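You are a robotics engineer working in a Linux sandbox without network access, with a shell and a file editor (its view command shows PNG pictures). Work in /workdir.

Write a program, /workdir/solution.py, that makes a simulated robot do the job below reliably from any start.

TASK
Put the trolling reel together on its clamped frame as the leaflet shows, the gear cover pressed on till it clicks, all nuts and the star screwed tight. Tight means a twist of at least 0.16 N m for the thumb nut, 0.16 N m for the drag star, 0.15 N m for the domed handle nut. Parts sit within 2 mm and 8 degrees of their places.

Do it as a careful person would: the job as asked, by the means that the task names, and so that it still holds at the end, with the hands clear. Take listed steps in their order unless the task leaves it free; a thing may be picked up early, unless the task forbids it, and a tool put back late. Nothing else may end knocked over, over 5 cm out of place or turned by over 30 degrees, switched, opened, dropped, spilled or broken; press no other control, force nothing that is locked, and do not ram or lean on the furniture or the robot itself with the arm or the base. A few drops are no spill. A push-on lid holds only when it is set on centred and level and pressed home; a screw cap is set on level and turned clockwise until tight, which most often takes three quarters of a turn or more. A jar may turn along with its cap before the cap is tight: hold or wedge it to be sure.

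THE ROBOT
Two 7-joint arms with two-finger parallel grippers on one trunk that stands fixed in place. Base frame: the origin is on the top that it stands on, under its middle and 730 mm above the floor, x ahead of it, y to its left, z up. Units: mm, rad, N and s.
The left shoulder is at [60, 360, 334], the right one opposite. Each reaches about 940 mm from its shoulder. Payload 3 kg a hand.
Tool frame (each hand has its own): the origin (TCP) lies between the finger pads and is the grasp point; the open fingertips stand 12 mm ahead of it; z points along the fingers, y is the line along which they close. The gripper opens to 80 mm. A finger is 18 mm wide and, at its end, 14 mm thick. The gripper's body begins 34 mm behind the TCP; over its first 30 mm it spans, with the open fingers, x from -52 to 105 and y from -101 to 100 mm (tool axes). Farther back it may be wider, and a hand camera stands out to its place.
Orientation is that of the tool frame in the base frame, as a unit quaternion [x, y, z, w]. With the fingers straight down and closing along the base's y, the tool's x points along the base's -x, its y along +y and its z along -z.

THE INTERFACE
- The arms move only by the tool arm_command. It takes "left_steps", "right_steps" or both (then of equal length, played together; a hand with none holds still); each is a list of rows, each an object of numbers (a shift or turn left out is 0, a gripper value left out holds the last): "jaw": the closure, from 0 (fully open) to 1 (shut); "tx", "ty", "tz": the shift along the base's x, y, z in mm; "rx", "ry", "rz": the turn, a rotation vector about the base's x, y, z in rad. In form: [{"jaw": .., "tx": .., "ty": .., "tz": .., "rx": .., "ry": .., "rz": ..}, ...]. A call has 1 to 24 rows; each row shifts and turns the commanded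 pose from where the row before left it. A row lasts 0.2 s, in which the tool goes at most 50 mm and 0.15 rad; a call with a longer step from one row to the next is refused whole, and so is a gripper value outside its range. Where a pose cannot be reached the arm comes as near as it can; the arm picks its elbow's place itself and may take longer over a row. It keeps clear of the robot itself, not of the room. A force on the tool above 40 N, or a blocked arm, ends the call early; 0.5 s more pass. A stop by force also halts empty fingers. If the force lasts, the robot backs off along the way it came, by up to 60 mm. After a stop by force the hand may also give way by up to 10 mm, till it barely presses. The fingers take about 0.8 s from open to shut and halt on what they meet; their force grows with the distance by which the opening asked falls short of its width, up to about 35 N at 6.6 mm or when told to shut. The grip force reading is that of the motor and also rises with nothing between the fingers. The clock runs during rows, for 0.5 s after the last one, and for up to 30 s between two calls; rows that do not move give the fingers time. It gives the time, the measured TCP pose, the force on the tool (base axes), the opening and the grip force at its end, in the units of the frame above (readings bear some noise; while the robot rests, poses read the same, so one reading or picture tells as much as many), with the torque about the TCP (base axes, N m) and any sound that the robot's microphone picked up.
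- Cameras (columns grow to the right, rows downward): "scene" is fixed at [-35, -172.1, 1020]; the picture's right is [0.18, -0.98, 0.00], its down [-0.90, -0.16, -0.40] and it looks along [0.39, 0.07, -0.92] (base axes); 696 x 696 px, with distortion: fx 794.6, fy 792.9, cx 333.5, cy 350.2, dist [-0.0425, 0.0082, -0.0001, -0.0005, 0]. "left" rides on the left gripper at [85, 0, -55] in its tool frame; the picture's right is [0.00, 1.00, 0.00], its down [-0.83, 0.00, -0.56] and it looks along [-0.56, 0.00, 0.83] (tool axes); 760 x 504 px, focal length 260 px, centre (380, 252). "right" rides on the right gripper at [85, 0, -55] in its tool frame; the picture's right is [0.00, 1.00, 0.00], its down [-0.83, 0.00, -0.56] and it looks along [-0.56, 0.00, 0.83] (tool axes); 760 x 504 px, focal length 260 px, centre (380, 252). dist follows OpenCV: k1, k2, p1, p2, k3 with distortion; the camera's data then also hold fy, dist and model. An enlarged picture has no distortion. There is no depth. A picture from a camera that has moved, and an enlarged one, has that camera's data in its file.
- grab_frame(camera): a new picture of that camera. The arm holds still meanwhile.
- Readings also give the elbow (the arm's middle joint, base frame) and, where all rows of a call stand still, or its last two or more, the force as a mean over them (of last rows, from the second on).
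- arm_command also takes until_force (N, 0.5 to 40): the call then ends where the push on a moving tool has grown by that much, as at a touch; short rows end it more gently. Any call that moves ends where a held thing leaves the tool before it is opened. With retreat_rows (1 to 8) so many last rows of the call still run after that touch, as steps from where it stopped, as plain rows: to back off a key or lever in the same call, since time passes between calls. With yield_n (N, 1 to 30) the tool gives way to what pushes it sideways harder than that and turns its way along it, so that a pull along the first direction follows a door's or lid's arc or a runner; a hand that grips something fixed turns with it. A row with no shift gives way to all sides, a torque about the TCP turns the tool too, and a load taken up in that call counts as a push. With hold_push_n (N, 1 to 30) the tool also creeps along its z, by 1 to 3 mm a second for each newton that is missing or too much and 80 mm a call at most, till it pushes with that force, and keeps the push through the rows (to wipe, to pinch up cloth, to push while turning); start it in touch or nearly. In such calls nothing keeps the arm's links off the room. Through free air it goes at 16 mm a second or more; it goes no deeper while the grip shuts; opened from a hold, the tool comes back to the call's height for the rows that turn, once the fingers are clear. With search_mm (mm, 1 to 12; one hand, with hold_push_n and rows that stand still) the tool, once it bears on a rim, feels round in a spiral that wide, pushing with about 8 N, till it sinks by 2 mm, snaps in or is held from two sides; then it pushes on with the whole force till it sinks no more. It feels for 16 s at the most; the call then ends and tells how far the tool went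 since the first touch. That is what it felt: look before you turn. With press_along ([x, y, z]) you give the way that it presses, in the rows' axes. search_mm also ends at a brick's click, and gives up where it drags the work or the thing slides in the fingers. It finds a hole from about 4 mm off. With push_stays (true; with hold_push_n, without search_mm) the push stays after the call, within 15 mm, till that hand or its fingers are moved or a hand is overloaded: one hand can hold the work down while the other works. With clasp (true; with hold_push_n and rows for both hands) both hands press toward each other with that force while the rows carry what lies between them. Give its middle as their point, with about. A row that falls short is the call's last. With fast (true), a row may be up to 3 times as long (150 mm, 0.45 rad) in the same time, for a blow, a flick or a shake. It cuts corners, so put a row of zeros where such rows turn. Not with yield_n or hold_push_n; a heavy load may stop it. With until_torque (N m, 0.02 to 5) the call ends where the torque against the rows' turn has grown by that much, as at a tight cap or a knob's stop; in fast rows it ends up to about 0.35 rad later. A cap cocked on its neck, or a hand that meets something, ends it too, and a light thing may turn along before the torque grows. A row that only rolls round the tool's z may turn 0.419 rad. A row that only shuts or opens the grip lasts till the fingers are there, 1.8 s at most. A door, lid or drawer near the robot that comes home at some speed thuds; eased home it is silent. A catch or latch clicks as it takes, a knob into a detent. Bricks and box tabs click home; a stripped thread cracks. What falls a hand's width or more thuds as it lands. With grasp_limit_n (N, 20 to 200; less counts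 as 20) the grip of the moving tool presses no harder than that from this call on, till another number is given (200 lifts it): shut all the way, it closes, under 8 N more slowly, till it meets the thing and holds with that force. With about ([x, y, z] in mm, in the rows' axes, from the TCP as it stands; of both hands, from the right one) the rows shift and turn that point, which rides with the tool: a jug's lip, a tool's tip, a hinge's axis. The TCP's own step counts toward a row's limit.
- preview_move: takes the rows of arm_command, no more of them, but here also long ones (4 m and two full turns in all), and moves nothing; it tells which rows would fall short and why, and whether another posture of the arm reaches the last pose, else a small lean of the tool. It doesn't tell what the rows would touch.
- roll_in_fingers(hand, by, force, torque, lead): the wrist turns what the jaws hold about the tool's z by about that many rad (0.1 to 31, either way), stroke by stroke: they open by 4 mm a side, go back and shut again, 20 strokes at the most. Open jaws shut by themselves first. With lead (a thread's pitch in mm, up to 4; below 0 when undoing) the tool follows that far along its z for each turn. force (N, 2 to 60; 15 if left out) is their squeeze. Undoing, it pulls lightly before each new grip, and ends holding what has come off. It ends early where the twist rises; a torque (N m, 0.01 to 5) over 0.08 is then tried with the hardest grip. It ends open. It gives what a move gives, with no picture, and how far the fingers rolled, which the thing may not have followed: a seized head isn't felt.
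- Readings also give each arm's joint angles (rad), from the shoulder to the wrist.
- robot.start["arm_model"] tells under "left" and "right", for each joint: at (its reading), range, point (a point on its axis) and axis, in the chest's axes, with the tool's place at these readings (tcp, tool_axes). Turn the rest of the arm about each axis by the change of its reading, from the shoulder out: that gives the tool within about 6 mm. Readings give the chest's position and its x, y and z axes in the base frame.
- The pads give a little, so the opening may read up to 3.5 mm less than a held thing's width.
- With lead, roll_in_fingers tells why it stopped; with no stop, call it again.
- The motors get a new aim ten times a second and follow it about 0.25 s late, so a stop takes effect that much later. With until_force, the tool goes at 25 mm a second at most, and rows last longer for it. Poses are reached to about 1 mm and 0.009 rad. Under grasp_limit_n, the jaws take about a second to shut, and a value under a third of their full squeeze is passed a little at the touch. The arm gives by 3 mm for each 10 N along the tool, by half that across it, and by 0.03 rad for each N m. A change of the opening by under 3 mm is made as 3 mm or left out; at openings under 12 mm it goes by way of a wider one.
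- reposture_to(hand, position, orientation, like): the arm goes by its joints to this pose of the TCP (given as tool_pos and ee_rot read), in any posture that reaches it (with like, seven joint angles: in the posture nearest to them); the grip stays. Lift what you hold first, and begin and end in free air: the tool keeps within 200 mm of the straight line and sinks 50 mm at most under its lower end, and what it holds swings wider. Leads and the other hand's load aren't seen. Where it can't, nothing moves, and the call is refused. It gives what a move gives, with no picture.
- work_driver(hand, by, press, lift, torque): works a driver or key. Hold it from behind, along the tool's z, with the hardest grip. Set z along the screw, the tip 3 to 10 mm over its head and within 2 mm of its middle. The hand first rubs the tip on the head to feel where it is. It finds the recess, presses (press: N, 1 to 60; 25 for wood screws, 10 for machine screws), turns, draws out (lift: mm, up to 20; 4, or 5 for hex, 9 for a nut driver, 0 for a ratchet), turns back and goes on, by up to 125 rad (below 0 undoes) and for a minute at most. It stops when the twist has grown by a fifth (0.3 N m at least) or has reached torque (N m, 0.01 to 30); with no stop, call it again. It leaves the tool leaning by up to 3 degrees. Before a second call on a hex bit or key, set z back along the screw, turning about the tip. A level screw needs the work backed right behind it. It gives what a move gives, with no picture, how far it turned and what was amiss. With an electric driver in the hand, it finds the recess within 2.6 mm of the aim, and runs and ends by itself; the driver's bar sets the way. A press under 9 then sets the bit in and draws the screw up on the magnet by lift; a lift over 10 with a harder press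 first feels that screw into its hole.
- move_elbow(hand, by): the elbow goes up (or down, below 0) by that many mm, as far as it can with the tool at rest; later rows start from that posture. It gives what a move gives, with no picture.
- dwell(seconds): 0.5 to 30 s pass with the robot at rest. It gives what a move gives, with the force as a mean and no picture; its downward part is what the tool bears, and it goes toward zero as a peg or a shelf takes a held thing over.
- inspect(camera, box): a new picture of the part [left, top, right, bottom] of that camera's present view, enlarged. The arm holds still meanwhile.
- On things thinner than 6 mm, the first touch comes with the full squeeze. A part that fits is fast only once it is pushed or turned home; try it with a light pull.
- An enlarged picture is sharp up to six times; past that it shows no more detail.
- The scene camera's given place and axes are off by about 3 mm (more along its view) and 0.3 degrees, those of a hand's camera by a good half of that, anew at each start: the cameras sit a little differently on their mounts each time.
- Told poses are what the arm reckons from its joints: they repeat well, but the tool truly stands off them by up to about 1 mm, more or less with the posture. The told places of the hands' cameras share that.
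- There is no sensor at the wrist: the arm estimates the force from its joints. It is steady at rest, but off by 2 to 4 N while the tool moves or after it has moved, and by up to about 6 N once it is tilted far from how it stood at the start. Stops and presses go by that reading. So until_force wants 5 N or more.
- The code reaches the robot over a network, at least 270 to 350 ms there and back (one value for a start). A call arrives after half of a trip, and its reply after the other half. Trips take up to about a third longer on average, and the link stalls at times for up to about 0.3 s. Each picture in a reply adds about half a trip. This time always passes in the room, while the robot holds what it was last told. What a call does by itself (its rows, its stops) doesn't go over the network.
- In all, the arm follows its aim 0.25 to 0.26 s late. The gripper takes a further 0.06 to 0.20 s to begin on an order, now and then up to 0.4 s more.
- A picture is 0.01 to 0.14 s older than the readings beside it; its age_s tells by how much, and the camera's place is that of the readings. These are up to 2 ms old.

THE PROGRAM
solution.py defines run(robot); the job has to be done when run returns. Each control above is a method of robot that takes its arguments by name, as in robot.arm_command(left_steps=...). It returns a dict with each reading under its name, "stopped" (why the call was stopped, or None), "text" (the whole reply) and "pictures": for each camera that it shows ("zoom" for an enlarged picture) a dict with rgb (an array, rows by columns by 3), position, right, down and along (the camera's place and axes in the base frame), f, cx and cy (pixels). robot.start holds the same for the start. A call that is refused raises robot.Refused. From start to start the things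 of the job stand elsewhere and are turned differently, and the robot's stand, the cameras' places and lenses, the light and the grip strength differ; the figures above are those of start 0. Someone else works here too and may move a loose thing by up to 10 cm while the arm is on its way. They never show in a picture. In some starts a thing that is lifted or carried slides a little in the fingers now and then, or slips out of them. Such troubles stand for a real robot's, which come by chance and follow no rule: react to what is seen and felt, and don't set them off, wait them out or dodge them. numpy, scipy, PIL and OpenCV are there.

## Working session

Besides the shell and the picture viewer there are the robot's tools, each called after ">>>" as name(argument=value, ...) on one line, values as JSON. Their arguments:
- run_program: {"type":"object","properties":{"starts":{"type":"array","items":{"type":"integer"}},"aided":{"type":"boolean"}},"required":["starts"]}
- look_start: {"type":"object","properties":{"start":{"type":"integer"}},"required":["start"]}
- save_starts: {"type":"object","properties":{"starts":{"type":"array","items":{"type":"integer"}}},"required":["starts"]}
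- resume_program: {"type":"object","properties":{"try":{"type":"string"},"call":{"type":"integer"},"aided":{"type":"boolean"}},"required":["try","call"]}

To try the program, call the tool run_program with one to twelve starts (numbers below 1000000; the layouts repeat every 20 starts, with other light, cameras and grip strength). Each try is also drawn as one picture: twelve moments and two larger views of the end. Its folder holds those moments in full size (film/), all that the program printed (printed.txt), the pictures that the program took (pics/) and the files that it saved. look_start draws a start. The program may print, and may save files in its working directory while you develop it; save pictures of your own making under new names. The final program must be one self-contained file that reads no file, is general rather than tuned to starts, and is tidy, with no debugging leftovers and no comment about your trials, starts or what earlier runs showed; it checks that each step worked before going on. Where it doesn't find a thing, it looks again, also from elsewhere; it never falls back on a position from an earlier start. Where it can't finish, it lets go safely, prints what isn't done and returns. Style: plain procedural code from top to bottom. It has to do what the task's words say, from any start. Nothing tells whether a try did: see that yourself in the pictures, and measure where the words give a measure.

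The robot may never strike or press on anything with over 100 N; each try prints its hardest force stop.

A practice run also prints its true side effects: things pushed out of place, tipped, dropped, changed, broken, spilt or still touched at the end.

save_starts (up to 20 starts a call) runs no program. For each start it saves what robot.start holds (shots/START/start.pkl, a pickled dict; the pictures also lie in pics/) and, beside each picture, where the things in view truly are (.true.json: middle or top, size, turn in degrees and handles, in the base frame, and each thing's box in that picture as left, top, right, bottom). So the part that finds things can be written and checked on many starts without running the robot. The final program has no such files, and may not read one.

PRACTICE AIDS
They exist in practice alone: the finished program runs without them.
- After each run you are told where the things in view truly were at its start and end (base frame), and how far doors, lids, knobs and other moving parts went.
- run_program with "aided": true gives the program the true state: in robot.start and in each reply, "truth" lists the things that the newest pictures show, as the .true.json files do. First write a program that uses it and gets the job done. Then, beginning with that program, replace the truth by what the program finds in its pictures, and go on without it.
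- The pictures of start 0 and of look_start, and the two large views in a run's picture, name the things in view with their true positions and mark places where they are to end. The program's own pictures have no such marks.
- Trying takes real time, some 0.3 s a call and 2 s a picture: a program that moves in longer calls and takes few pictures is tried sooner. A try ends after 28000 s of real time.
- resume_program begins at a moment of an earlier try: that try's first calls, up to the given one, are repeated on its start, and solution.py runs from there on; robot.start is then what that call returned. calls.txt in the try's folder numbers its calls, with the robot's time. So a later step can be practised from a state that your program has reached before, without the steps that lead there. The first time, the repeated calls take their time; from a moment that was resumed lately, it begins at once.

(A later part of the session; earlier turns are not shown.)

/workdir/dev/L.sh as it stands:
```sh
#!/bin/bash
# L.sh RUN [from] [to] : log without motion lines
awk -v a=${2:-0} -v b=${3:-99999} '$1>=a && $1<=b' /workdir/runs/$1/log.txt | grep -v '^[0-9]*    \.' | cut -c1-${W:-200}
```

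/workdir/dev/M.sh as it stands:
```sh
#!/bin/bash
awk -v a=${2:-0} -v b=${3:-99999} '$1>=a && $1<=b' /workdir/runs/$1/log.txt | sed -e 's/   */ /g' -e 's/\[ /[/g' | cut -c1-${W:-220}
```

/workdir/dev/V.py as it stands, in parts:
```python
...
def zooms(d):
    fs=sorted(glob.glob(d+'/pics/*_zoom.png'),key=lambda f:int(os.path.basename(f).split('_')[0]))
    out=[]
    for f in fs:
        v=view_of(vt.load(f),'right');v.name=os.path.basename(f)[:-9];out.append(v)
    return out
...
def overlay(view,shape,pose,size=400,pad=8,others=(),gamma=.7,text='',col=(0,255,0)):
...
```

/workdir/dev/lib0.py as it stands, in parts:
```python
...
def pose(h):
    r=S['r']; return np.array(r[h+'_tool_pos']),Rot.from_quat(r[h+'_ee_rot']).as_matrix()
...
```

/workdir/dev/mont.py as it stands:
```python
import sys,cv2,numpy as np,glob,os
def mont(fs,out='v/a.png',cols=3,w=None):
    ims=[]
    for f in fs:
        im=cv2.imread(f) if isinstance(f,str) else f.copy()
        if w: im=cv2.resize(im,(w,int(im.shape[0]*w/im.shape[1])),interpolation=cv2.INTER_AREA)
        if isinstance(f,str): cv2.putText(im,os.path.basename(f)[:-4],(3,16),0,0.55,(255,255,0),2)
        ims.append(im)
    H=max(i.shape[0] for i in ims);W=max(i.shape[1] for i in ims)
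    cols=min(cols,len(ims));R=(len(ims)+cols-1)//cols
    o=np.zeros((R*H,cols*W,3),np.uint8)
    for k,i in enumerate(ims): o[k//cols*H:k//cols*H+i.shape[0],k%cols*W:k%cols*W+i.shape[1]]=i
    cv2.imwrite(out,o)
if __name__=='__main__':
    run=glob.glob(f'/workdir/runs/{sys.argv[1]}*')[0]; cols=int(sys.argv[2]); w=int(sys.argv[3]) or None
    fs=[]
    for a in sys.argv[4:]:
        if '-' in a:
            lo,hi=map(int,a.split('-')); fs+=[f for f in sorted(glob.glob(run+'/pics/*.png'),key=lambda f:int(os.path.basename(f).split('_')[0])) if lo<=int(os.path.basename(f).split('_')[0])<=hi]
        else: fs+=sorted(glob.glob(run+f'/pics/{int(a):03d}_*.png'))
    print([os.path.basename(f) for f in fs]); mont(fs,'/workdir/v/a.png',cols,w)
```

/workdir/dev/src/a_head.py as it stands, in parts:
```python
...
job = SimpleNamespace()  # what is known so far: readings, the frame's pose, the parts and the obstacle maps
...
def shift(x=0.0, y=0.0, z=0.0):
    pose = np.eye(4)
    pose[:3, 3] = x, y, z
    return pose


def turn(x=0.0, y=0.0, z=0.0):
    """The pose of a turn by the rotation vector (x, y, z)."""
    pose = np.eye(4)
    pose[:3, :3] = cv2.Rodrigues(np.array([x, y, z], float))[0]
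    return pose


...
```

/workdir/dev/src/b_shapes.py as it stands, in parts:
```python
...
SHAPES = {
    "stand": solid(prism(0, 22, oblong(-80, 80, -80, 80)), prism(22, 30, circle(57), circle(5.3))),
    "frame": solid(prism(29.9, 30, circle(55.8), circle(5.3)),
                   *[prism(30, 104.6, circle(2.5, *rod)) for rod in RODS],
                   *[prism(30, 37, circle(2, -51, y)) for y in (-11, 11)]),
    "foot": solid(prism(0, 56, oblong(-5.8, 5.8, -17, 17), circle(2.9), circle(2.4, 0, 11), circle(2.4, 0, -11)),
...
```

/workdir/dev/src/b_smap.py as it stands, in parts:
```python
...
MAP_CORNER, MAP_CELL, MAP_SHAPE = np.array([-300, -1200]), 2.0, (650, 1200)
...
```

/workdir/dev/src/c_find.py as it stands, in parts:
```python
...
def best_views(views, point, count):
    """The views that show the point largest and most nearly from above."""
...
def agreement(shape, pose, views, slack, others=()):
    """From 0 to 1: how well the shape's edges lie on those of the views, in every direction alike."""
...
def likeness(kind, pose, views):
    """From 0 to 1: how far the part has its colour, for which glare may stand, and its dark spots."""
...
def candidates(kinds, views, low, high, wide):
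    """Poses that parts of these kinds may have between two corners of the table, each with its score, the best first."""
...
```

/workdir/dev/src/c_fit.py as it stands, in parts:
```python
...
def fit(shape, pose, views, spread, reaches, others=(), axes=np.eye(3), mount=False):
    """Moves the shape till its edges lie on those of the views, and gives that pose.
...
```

View /workdir/v/a.png

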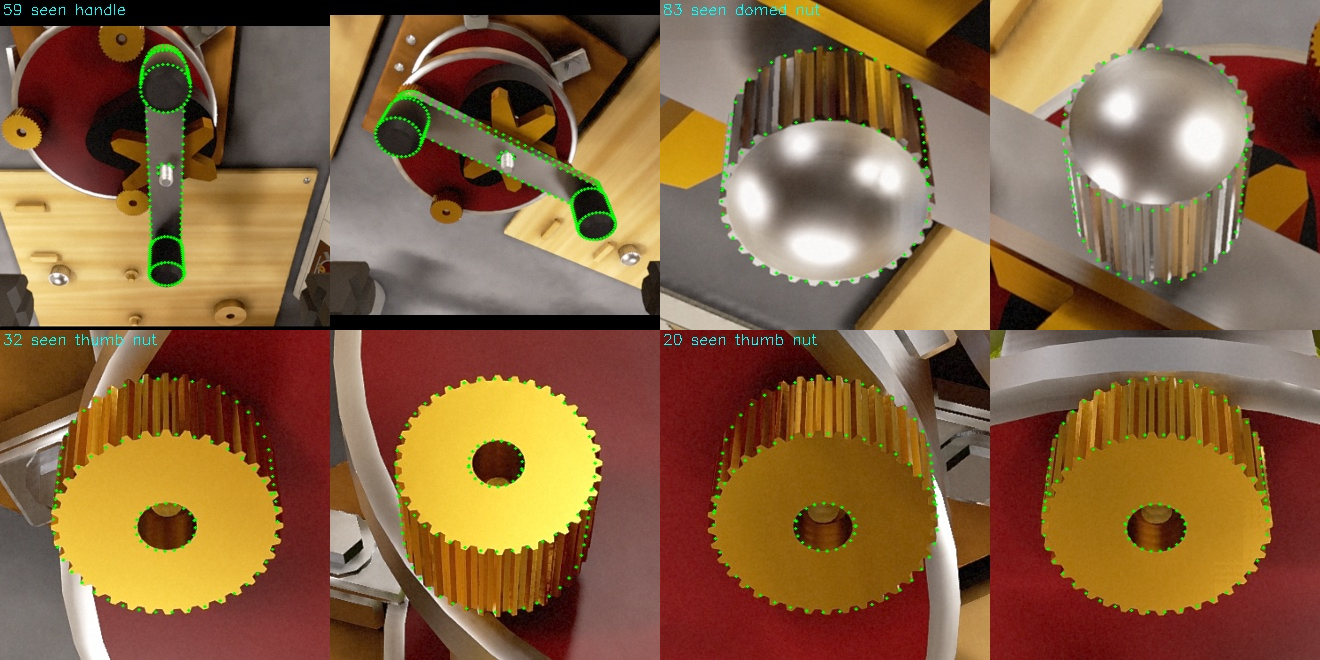

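```bash
cd /workdir && for r in "021_start27 540 750" "021_start27 860 1045" ; do dev/M.sh $r | grep until_tor | sed -e 's/.*Tz\([-0-9.]*\).* w [0-9.]* q3 [-0-9.]* q7 [-0-9.]* *\(s*\).*/\1\2/' | tr '\n' ' '; echo; done;  grep until_tor runs/021_start34/log.txt | sed -e 's/.*Tz\([-0-9.]*\).* w [0-9.]* q3 [-0-9.]* q7 [-0-9.]* *\(s*\).*/\1\2/' | tr '\n' ' '; echo; W=180 dev/L.sh 021_start34 | grep -e SETBACK -e screw -e 'seen_on_reel thumb' -e NONE -e PREV| grep -v do_step | head -40; dev/L.sh 021_start22 | head -5
```

```text
0.07 0.04 -0.01 0.01 -0.01 -0.03 0.07 0.02 0.00 -0.03 -0.11 0.04 0.04 -0.08 -0.02 0.14 -0.04 0.12s 0.18 0.22 0.20 0.27 0.18 0.31 0.19 -0.01s 0.09 0.13 0.13 0.46 0.21 0.15 
-0.09 0.05 -0.07 0.08 -0.19 0.12 0.06 -0.01 0.18 -0.09 -0.14 -0.08 0.06 -0.10 0.04 0.08 -0.03 -0.02 -0.06 0.13 0.29 0.31 0.17 0.27 0.16 0.32 0.34 0.15 0.25 0.21 0.31s 0.05 
0.03 -0.07 0.03 -0.09 -0.10 -0.11 0.00 -0.05 0.02 -0.08 0.04 -0.06 -0.06 -0.16 -0.05 -0.03 -0.13 0.21 0.07 0.00 -0.08 0.04 -0.09 0.02 -0.10 -0.15 -0.19 -0.17 -0.11 -0.18 -0.03 -0.04 0.02 -0.03 -0.06 0.04 -0.05 -0.04 -0.05 -0.07 0.14 0.02 -0.11 0.00 0.06 0.09 -0.04 0.02 -0.09 0.03 -0.05 0.24 0.20 0.21 -0.03s -0.06s 0.19 0.12 0.27 0.16 0.19 0.20 0.06 0.26 -0.08 0.14 0.16 0.04 0.15 0.10 0.01 -0.09 0.01 0.01 0.20 -0.05 0.00 -0.04 0.00 0.05 0.04 0.12s -0.06 -0.07 0.12 0.13 -0.01 0.12 0.20 0.17 -0.07s 0.02s 0.15 0.03s 0.06s -0.04 0.23s 0.08 -0.07s 0.15s -0.07s 
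360 SETBACK in take : the hand was stopped: stopped in row 5 (right hand): the held thing left the tool; the commanded pose is now the measured one
360 SETBACK in fetch : the hand was stopped: stopped in row 5 (right hand): the held thing left the tool; the commanded pose is now the measured one
653 seen_on_reel thumb nut off[0.  0.3 0.9] [288.9 -26.   98.4] y-45.0 t0.3 s0.75 next0.00 o22 cpu1.7
802 screw thumb nut left pitch0 sweep120 turns7.8 tight=False cpu1.5
810 seen_on_reel thumb nut off[-0.2  0.1 -4.3] [288.6 -26.2  93.2] y0.4 t0.4 s0.79 next0.30 o23 cpu1.4
864 screw thumb nut left pitch0 sweep115 turns2.3 tight=False cpu0.3
872 seen_on_reel thumb nut off[-0.2 -0.1 -4.6] [288.7 -26.3  93. ] y-0.9 t0.1 s0.77 next0.27 o24 cpu1.4
926 seen_on_reel thumb nut off[-0.2  0.1  0.9] [348.6  23.9  98.5] y-15.2 t0.3 s0.72 next0.00 o27 cpu1.7
950 SETBACK in screw : the hand was stopped: stopped in row 6 (left hand): the force on the tool passed its limit at 40 N (the readings are from after the stop); the commanded pose
950 SETBACK in tighten : the hand was stopped: stopped in row 6 (left hand): the force on the tool passed its limit at 40 N (the readings are from after the stop); the commanded po
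964 seen_on_reel thumb nut off[-0.4  0.1  0.2] [348.4  23.9  97.8] y-16.0 t0.4 s0.72 next0.00 o28 cpu1.8
1129 screw thumb nut right pitch0 sweep110 turns7.8 tight=False cpu1.2
1136 seen_on_reel thumb nut off[-0.2  0.2 -5.3] [348.6  24.   92.3] y0.2 t0.1 s0.70 next0.28 o29 cpu1.5
1172 screw thumb nut right pitch0 sweep110 turns1.5 tight=False cpu0.3
1180 seen_on_reel thumb nut off[ 0.2 -0.2 -5.1] [349.   23.7  92.6] y0.9 t0.3 s0.73 next0.30 o30 cpu1.2
1238 seen_on_reel thumb nut off[-0.3  0.1  0.1] [348.3 -76.5  97.7] y-60.7 t0.2 s0.72 next0.00 o33 cpu1.9
1393 screw thumb nut right pitch0 sweep110 turns7.8 tight=True cpu1.7
1404 seen_on_reel thumb nut off[-0.1 -0.3 -4.2] [348.5 -76.9  93.3] y0.4 t0.1 s0.79 next0.28 o34 cpu1.8
1541 SETBACK in take : there is no clear way for the hand
1541 SETBACK in fetch : there is no clear way for the hand
1562 SETBACK in take : there is no clear way for the hand
1562 SETBACK in fetch : there is no clear way for the hand
1748 plan_for steel washer NONE cpu0.4
1748 SETBACK in fetch : the hand cannot get at the steel washer
1752 plan_for steel washer NONE cpu0.4
1758 plan_for steel washer NONE cpu0.4
1758 SETBACK in fetch : the hand cannot get at the steel washer
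1762 plan_for steel washer NONE cpu0.5
1768 plan_for steel washer NONE cpu0.3
1768 SETBACK in fetch : the hand cannot get at the steel washer
1772 plan_for steel washer NONE cpu0.5
1780 plan_for steel washer NONE cpu0.5
1780 SETBACK in fetch : the hand cannot get at the steel washer
1785 plan_for steel washer NONE cpu0.3
1797 plan_for steel washer NONE cpu0.6
1797 SETBACK in fetch : the hand cannot get at the steel washer
1801 plan_for steel washer NONE cpu0.5
1807 plan_for steel washer NONE cpu0.5
1807 SETBACK in fetch : the hand cannot get at the steel washer
1812 plan_for steel washer NONE cpu0.3
66 SETBACK in find_frame : the frame was not found
136 SETBACK in find_frame : the frame was not found
207 SETBACK in find_frame : the frame was not found
281 SETBACK in find_frame : the frame was not found
360 SETBACK in find_frame : the frame was not found
```

```bash
cd /workdir && W=200 dev/M.sh 021_start34 352 400 | cut -d' ' -f1,3- | head -24; echo; W=200 dev/M.sh 021_start34 936 952| cut -d' ' -f1,3-; echo; W=200 dev/M.sh 021_start34 1350 1394| cut -d' ' -f1,5-; grep -c . runs/021_start34/log.txt; grep 'passed its limit' runs/021_start34/log.txt | cut -c1-130;  W=150 dev/L.sh 021_start34 1500 1750 | grep -v SETB
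```

```text
352 r arm [449.6 -331.6 124.7] y-89.2 t0.0 F [-0.2 -0.1 -0.3] Tz0.00 w 24.8 q3 -0.24 q7 1.64 
354 r arm [449.7 -331.6 124.4] y-89.6 t0.0 F [0. -0.1 -0.7] Tz0.09 w 24.8 q3 -0.24 q7 1.65 
356 r arm until_for=7 [449.6 -330.7 89.7] y-89.7 t0.4 F [-0.7 -0.8 1.1] Tz0.18 w 24.8 q3 -0.22 q7 1.59 
358 r arm [449.6 -330.9 89.7] y-89.7 t0.6 F [-1.3 -1.2 1.5] Tz0.05 w 9.6 q3 -0.21 q7 1.57 
360 r arm until_for=20 [449.7 -331.3 124.6] y-89.6 t0.7 F [-0.4 0.3 -0.6] Tz-0.05 w 0.0 q3 -0.23 q7 1.63 stopped in row 5 (right hand): the held thing left the tool; ~ is now the measured one
360 in take : the hand was stopped: stopped in row 5 (right hand): the held thing left the tool; the commanded pose is now the measured one
360 spool [449.9 -331.5 9.1] y0.4 t0.3 0.87 o13
360 in fetch : the hand was stopped: stopped in row 5 (right hand): the held thing left the tool; the commanded pose is now the measured one
360 in do_step : the hand was stopped: stopped in row 5 (right hand): the held thing left the tool; the commanded pose is now the measured one
361 r arm [449.7 -331.4 124.5] y-89.6 t0.7 F [-0.4 0.4 -0.6] Tz-0.05 w 8.0 q3 -0.23 q7 1.63 
363 r arm [449.8 -331. 149.5] y-89.6 t0.7 F [-0.4 -0.4 -0.8] Tz-0.09 w 8.0 q3 -0.23 q7 1.66 
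365 r arm [449.8 -331. 149.2] y-89.6 t0.7 F [-0.4 -0.4 -0.8] Tz-0.10 w 80.0 q3 -0.23 q7 1.66 
369 r arm [273.7 -315.2 198.8] y0.3 t44.9 F [-2.3 -1. -0.4] Tz-0.32 w 80.0 q3 -0.32 q7 0.14 
373 r arm [146.8 -46.9 251.4] y29.9 t15.1 F [-0.7 -1.5 -1. ] Tz-0.07 w 80.0 q3 0.23 q7 0.50 
377 r arm [204. 132.8 233.6] y-30.1 t30.0 F [-1.7 -0.9 0.7] Tz-0.17 w 80.0 q3 0.25 q7 1.19 
380 r arm [338.6 164.1 252.7] y-29.8 t15.0 F [-1.2 -0.4 1. ] Tz-0.07 w 80.0 q3 0.16 q7 1.38 
383 r arm [335.6 -85.8 252.6] y-30.0 t14.8 F [-1.2 0. 1.2] Tz-0.15 w 80.0 q3 -0.06 q7 1.04 
387 r arm [336.8 -334.8 251.6] y-29.9 t15.3 F [-0.8 -0.8 -0.4] Tz-0.15 w 80.0 q3 -0.36 q7 0.65 
390 r arm [513.2 -349.9 251.1] y-60.0 t14.8 F [-1.2 -0.4 -0.4] Tz-0.15 w 80.0 q3 -0.40 q7 0.89 
394 r arm [526.4 -86. 253.2] y-30.3 t15.1 F [-2.9 -1. 0.7] Tz-0.17 w 80.0 q3 -0.12 q7 0.84 
397 r arm [528.2 164.5 252.1] y-29.9 t14.9 F [-1.1 0.4 -0.5] Tz-0.12 w 80.0 q3 -0.05 q7 1.19 
397 spool(450,-331)0.71 head(448,-209)0.66 handle(153,-84)0.60 cover(311,-148)0.60 sleeve(117,-218)0.76 pinion(370,248)0.75 steel(326,173)0.65 star(330,-261)0.56 thumb(472,49)0.59 black(350,99)
397 spool left yaw300 pitch0 open24 cost4.0 spotNone cpu4.3

936 l arm [348.7 24.1 132.4] y-14.7 t0.3 F [-0.7 0.3 -0.7] Tz-0.10 w 28.8 q3 0.24 q7 0.63 
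938 l arm until_for=10 [349.2 23.8 111.6] y-15.3 t0.1 F [-1.1 0.1 -0.1] Tz0.01 w 28.8 q3 0.23 q7 0.64 
942 l arm until_tor=0.35 [348.3 23.6 111.7] y-125.0 t0.2 F [-2.5 0.2 -1.3] Tz0.02 w 20.8 q3 0.46 q7 -1.20 
944 l arm [348.6 23.5 113.1] y-14.9 t0.3 F [0.2 1.2 0.1] Tz-0.06 w 28.8 q3 0.25 q7 0.67 
947 l arm until_tor=0.35 [348.5 24. 111.7] y-125.2 t0.1 F [-0.2 0.2 0.2] Tz-0.03 w 21.2 q3 0.48 q7 -1.21 
950 l arm [348.7 24.2 110.6] y-57.6 t0.5 F [0. 0.1 -0.2] Tz-0.08 w 29.2 q3 0.34 q7 -0.06 stopped in row 6 (left hand): the force on the tool passed its limit at 40 N (the readings are from after the
950 in screw : the hand was stopped: stopped in row 6 (left hand): the force on the tool passed its limit at 40 N (the readings are from after the stop); the commanded pose is now the measured
950 in tighten : the hand was stopped: stopped in row 6 (left hand): the force on the tool passed its limit at 40 N (the readings are from after the stop); the commanded pose is now the measur
950 in do_step : the hand was stopped: stopped in row 6 (left hand): the force on the tool passed its limit at 40 N (the readings are from after the stop); the commanded pose is now the measur
951 l arm [348.7 24.2 110.5] y-57.7 t0.4 F [0. 0.1 -0.1] Tz-0.08 w 37.2 q3 0.34 q7 -0.06 
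952 l arm [348.8 24.5 135.2] y-57.7 t0.4 F [0. 0.4 -2. ] Tz-0.26 w 37.2 q3 0.36 q7 -0.11 

1350 until_tor=0.35 [347.6 -75.5 111.9] y14.8 t0.2 F [-2.4 3.2 0.3] Tz0.12 w 20.8 q3 0.35 q7 0.56 
1353 [348.5 -76.4 111. ] y125.2 t0.3 F [-1.5 0. 0.3] Tz-0.06 w 28.8 q3 0.46 q7 -1.36 
1355 until_tor=0.35 [347.8 -75.6 111.6] y14.1 t0.3 F [-1.2 4.9 0.6] Tz0.20 w 20.8 q3 0.35 q7 0.57 
1358 [348.6 -77.1 110.7] y124.6 t0.3 F [-0.5 0.4 1.5] Tz-0.16 w 28.8 q3 0.46 q7 -1.36 
1360 until_tor=0.35 [348.2 -75.4 112.1] y14.6 t0.2 F [-1. 3.3 1.6] Tz0.17 w 20.8 q3 0.35 q7 0.56 
1363 [348.1 -76.1 112.3] y125.2 t0.3 F [-0.9 -0.3 0.5] Tz-0.03 w 28.8 q3 0.46 q7 -1.35 
1367 until_tor=0.35 [348.6 -76.9 110.5] y65.9 t0.0 F [-2.3 0.2 1.1] Tz-0.07 w 20.8 q3 0.40 q7 -0.33 stopped in row 6 (right hand): the torque grew by the amount asked; ~ is now the measured on
1368 until_tor=0.35 [347.5 -76.2 110.9] y32.4 t0.1 F [-0.2 -0.7 1. ] Tz0.02 w 20.8 q3 0.36 q7 0.25 stopped in row 2 (right hand): the torque grew by the amount asked; ~ is now the measured one
1369 until_tor=0.35 [347. -75.8 110.9] y10.4 t0.0 F [-1.3 1.9 0.1] Tz0.15 w 20.8 q3 0.34 q7 0.64 
1371 [347.1 -76.2 111.1] y120.7 t0.1 F [-0.2 -0.4 0.9] Tz-0.10 w 28.8 q3 0.46 q7 -1.28 
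1374 until_tor=0.35 [348.9 -77. 110.9] y85.4 t0.5 F [0.5 -1.1 2. ] Tz0.03 w 21.2 q3 0.41 q7 -0.67 stopped in row 6 (right hand): the force on the tool passed its limit at 40 N (the readings ar
1376 until_tor=0.35 [347.9 -76.2 110.8] y37.9 t0.3 F [0.1 0.4 1.6] Tz0.06 w 20.8 q3 0.37 q7 0.16 stopped in row 3 (right hand): the torque grew by the amount asked; ~ is now the measured one
1377 until_tor=0.35 [347.4 -75.8 110.8] y15.9 t0.4 F [0.8 -0.4 1.2] Tz-0.04 w 20.8 q3 0.35 q7 0.55 
1379 [347.8 -76.1 110.8] y126.0 t0.3 F [-0.4 0.3 0.2] Tz0.02 w 28.8 q3 0.46 q7 -1.38 
1381 until_tor=0.35 [349. -75.8 111. ] y98.4 t0.4 F [-0.5 -0.9 1.2] Tz0.23 w 20.8 q3 0.43 q7 -0.88 stopped in row 4 (right hand): the torque grew by the amount asked; ~ is now the measured one
1383 until_tor=0.35 [349.1 -75.4 111.1] y10.2 t0.3 F [-1.6 2.2 1.7] Tz0.08 w 20.8 q3 0.34 q7 0.65 
1385 [349.1 -75.9 111.6] y120.4 t0.5 F [-1.1 -0.4 0.8] Tz0.07 w 28.8 q3 0.46 q7 -1.27 
1388 until_tor=0.35 [348.6 -76.8 111. ] y85.2 t0.5 F [0. -1.6 -0.4] Tz-0.07 w 21.2 q3 0.42 q7 -0.67 stopped in row 6 (right hand): the force on the tool passed its limit at 40 N (the readings 
1389 until_tor=0.35 [348.1 -76.5 110.8] y65.6 t0.2 F [0. -0.4 0.6] Tz0.15 w 20.8 q3 0.40 q7 -0.32 stopped in row 3 (right hand): the torque grew by the amount asked; ~ is now the measured one
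1390 until_tor=0.35 [348. -76.8 110.9] y49.3 t0.3 F [-1.4 -0.4 1. ] Tz-0.07 w 20.8 q3 0.38 q7 -0.04 stopped in row 2 (right hand): the force on the tool passed its limit at 40 N (the readings 
1392 [348. -76.8 110.8] y49.3 t0.2 F [-0.9 0.1 -0.4] Tz-0.07 w 28.8 q3 0.38 q7 -0.04 
1393 [347.9 -76.6 130.7] y49.3 t0.2 F [-1.2 0.4 0.9] Tz-0.01 w 28.8 q3 0.39 q7 -0.09 
1393 right pitch0 sweep110 turns7.8 tight=True cpu1.7
815
950    . l arm  [348.7  24.2 110.6] y-57.6 t0.5 F [ 0.   0.1 -0.2] Tz-0.08 w 29.2 q3 0.34 q7 -0.06 stopped in row 6 (left hand): t
950 SETBACK in screw : the hand was stopped: stopped in row 6 (left hand): the force on the tool passed its limit at 40 N (the rea
950 SETBACK in tighten : the hand was stopped: stopped in row 6 (left hand): the force on the tool passed its limit at 40 N (the r
950 SETBACK in do_step : the hand was stopped: stopped in row 6 (left hand): the force on the tool passed its limit at 40 N (the r
1325    . r arm until_tor=0.35 [348.9 -75.8 111.4] y85.4 t0.1 F [-1.3 -0.9 -0.3] Tz0.12 w 20.8 q3 0.40 q7 -0.67 stopped in row 6 (
1374    . r arm until_tor=0.35 [348.9 -77.  110.9] y85.4 t0.5 F [ 0.5 -1.1  2. ] Tz0.03 w 21.2 q3 0.41 q7 -0.67 stopped in row 6 (
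1388    . r arm until_tor=0.35 [348.6 -76.8 111. ] y85.2 t0.5 F [ 0.  -1.6 -0.4] Tz-0.07 w 21.2 q3 0.42 q7 -0.67 stopped in row 6 
1390    . r arm until_tor=0.35 [348.  -76.8 110.9] y49.3 t0.3 F [-1.4 -0.4  1. ] Tz-0.07 w 20.8 q3 0.38 q7 -0.04 stopped in row 2 
1510 examine pinion [370.7 247.6  -0.7] y-5.3 t0.0 {'pinion': 0.97, 'thumb nut': 0.42, 'sleeve': 0.61, 'domed nut': 0.41} o38 cpu5.1
1510 plan_for pinion right yaw150 pitch0 open30 cost5.2 spotNone cpu2.2
1541 examine pinion [370.7 248.   -1. ] y-5.5 t0.0 {'pinion': 1.0, 'thumb nut': 0.41, 'sleeve': 0.62, 'domed nut': 0.4} o39 cpu5.8
1541 plan_for pinion right yaw330 pitch0 open30 cost4.2 spotNone cpu2.7
1553 plan_for pinion right yaw45 pitch0 open30 cost4.3 spotNone cpu2.7
1562 examine pinion [370.5 247.9  -0.5] y-5.5 t0.0 {'pinion': 1.0, 'thumb nut': 0.45, 'sleeve': 0.63, 'domed nut': 0.42} o40 cpu5.7
1562 plan_for pinion right yaw45 pitch0 open30 cost4.3 spotNone cpu2.5
1574 plan_for pinion right yaw90 pitch0 open30 cost5.4 spotNone cpu2.8
1582 examine pinion [370.4 247.9  -0.7] y-5.5 t0.0 {'pinion': 1.0, 'thumb nut': 0.45, 'sleeve': 0.63, 'domed nut': 0.41} o41 cpu4.6
1582 plan_for pinion right yaw90 pitch0 open30 cost5.4 spotNone cpu1.8
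1604 take pinion hover0.99 all0.98 d[ 0.2 -0.  -0.4] w15.2/16.4 cpu0.5
1611 has_slid pinion False d[-0.7 -1.3 -0.2] r[-0.  -0.1  0.4] tight0.65 loose0.93 d[-0.7 -1.3 -0.2] r[-0.  -0.1  0.4] o42 cpu0.6
1631 seen_on_reel pinion off[-0.1  0.2  0.5] [339.7 -26.2  93.1] y-90.5 t0.1 s0.94 next0.55 o43 cpu2.1
1631 do_step DONE pinion real2744 cpu13.2
1631 == STEP 10 black washer call 809
1631 plan_for black washer left yaw270 pitch0 open50 cost7.8 spotNone cpu3.3
1658 examine black washer [350.   98.6  15.9] y1.0 t0.0 {'black washer': 0.88} o44 cpu2.0
1658 plan_for black washer right yaw255 pitch0 open50 cost8.0 spotNone cpu3.3
1688 examine black washer [349.8  98.7  15.9] y-2.0 t0.1 {'black washer': 0.89} o45 cpu2.3
1688 plan_for black washer right yaw240 pitch0 open50 cost8.7 spotNone cpu3.7
1717 take black washer hover0.89 all0.89 d[ 0.  0. -0.] w35.2/35.9 cpu1.0
1722 has_slid black washer False d[-0.2  0.5 -0.2] r[-0.1 -0.3  0. ] tight0.87 loose0.88 d[-0.2  0.5 -0.3] r[-0.1 -0.3 -0. ] o46 cpu0.2
1739 seen_on_reel black washer off[-0.  -0.1 -0.1] [369.8 -26.5 104.5] y-15.2 t0.2 s0.96 next0.68 o47 cpu1.8
1739 do_step DONE black washer real2887 cpu19.0
1739 == STEP 11 steel washer call 864
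1739 plan_for steel washer right yaw135 pitch0 open46 cost4.7 spotNone cpu2.3
1748 examine steel washer [326.2 172.7   6.6] y3.9 t0.1 {'steel washer': 0.89} o48 cpu1.5
1748 plan_for steel washer NONE cpu0.4
```

```bash
cd /workdir && cat > dev/t21.py <<'E'
from V import *
d=sys.argv[1];Z=zooms(d)
job.ground=job.fixed=np.zeros(MAP_SHAPE,np.float32)
for vs in (Z[:2],Z[2:4],Z[4:7]):
    f=candidates(['stand'],vs,np.array([100,-650]),np.array([600,350]),True)
    print([(p.pose[:2,3].round().tolist(),round(float(p.score),2)) for p in f])
    print(agreement(SHAPES['stand'],shift(340,-25),vs,.5),agreement(SHAPES['stand'],fit(SHAPES['stand'],shift(340,-25),vs,[3,3,1.5,.07,.07,.1],(4,2,1.2)),vs,.5),likeness('stand',shift(340,-25),vs))
cv2.imwrite('/workdir/v/a.png',np.hstack([v.levels[0][...,::-1] for v in Z[:2]]))
E
OMP_NUM_THREADS=1 python3 dev/t21.py runs/021_start22
```

```text
[([342.0, -26.0], 0.19), ([342.0, -16.0], 0.14), ([329.0, -26.0], 0.13), ([343.0, -39.0], 0.09), ([341.0, -49.0], 0.08)]
0.1962042501389033 0.3140242399820942 1.0
[([445.0, -176.0], 0.23), ([338.0, -31.0], 0.17), ([339.0, -23.0], 0.14), ([328.0, -23.0], 0.09), ([338.0, -8.0], 0.08)]
0.2924265657564503 0.5279856937990971 0.75
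[([343.0, -25.0], 0.2), ([343.0, -12.0], 0.2), ([445.0, -184.0], 0.18), ([333.0, -25.0], 0.14), ([318.0, -25.0], 0.12)]
0.23445883037859253 0.2895233529615811 1.0
```

View /workdir/v/a.png

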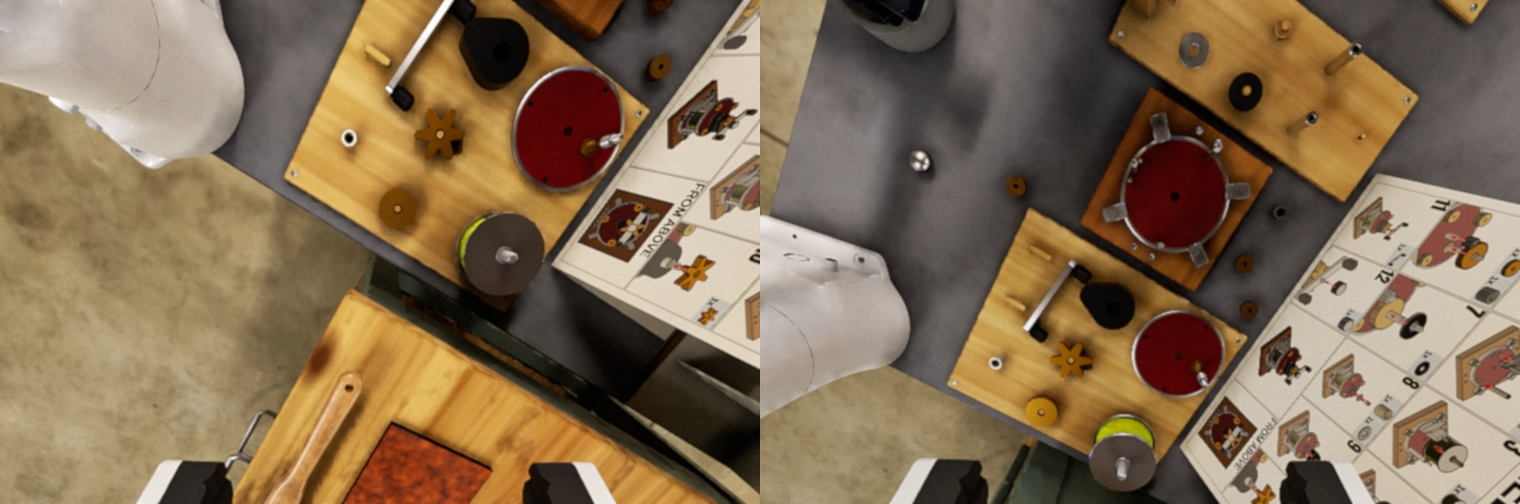

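```bash
cd /workdir && cat > dev/t22.py <<'E'
from V import *
job.ground=job.fixed=np.zeros(MAP_SHAPE,np.float32)
ims=[]
for d,sl,fy in (('021_start22',slice(0,2),-25),('021_start22',slice(2,4),-25),('021_start22',slice(4,7),-25),('021_start27',slice(0,2),-25),('021_start34',slice(0,2),-25),('020_start21',slice(0,2),-25),('019_start6',slice(0,2),-425),('019_start0',slice(0,2),-25)):
    vs=zooms('runs/'+d)[sl]
    f=candidates(['stand'],vs,np.array([100,-650]),np.array([600,350]),True)
    out=[]
    for p in f:
        near=best_views(vs,p.pose[:3,3],4)
        q=fit(SHAPES['stand'],shift(*p.pose[:2,3])@turn(z=np.arctan2(p.pose[1,0],p.pose[0,0])),near,[8,8,.1,.001,.001,.1],(10,5,2.5))
        out.append((round(float(agreement(SHAPES['stand'],q,near,1.3)),2),round(float(p.score),2),(q[:2,3]-[340,fy]).round().tolist()))
    print(d,sorted(out)[::-1])
    v=best_views(vs,np.array([340,fy,20.]),1)[0]
    ims.append(overlay(v,SHAPES['stand'],shift(340,fy),360))
cv2.imwrite('/workdir/v/a.png',np.vstack([np.hstack(ims[:4]),np.hstack(ims[4:])]))
E
OMP_NUM_THREADS=1 python3 dev/t22.py
```

```text
021_start22 [(0.62, 0.19, [2.0, -1.0]), (0.41, 0.14, [2.0, 9.0]), (0.34, 0.09, [2.0, -13.0]), (0.31, 0.13, [-8.0, -1.0]), (0.29, 0.08, [2.0, -25.0])]
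021_start22 [(0.68, 0.17, [-1.0, -1.0]), (0.66, 0.14, [-0.0, 2.0]), (0.47, 0.23, [105.0, -153.0]), (0.35, 0.08, [-1.0, 17.0]), (0.31, 0.09, [-10.0, 2.0])]
021_start22 [(0.56, 0.2, [3.0, 0.0]), (0.52, 0.14, [1.0, 0.0]), (0.36, 0.2, [3.0, 13.0]), (0.33, 0.18, [105.0, -159.0]), (0.29, 0.12, [-20.0, 0.0])]
021_start27 [(0.84, 0.36, [-2.0, 0.0]), (0.48, 0.26, [-2.0, 11.0]), (0.46, 0.19, [99.0, -156.0]), (0.39, 0.24, [-2.0, -12.0]), (0.37, 0.22, [-12.0, 1.0])]
021_start34 [(0.83, 0.45, [-3.0, 1.0]), (0.38, 0.24, [-3.0, 12.0]), (0.36, 0.15, [98.0, -176.0]), (0.35, 0.13, [-3.0, -11.0]), (0.3, 0.21, [-14.0, 1.0])]
020_start21 [(0.6, 0.21, [1.0, 2.0]), (0.52, 0.14, [1.0, 6.0]), (0.36, 0.14, [100.0, -159.0]), (0.33, 0.18, [1.0, -10.0]), (0.26, 0.16, [100.0, -171.0])]
019_start6 []Traceback (most recent call last):
  File "/workdir/dev/t22.py", line 13, in <module>
    v=best_views(vs,np.array([340,fy,20.]),1)[0]
      ~~~~~~~~~~~~~~~~~~~~~~~~~~~~~~~~~~~~~~~^^^
IndexError: list index out of range
```

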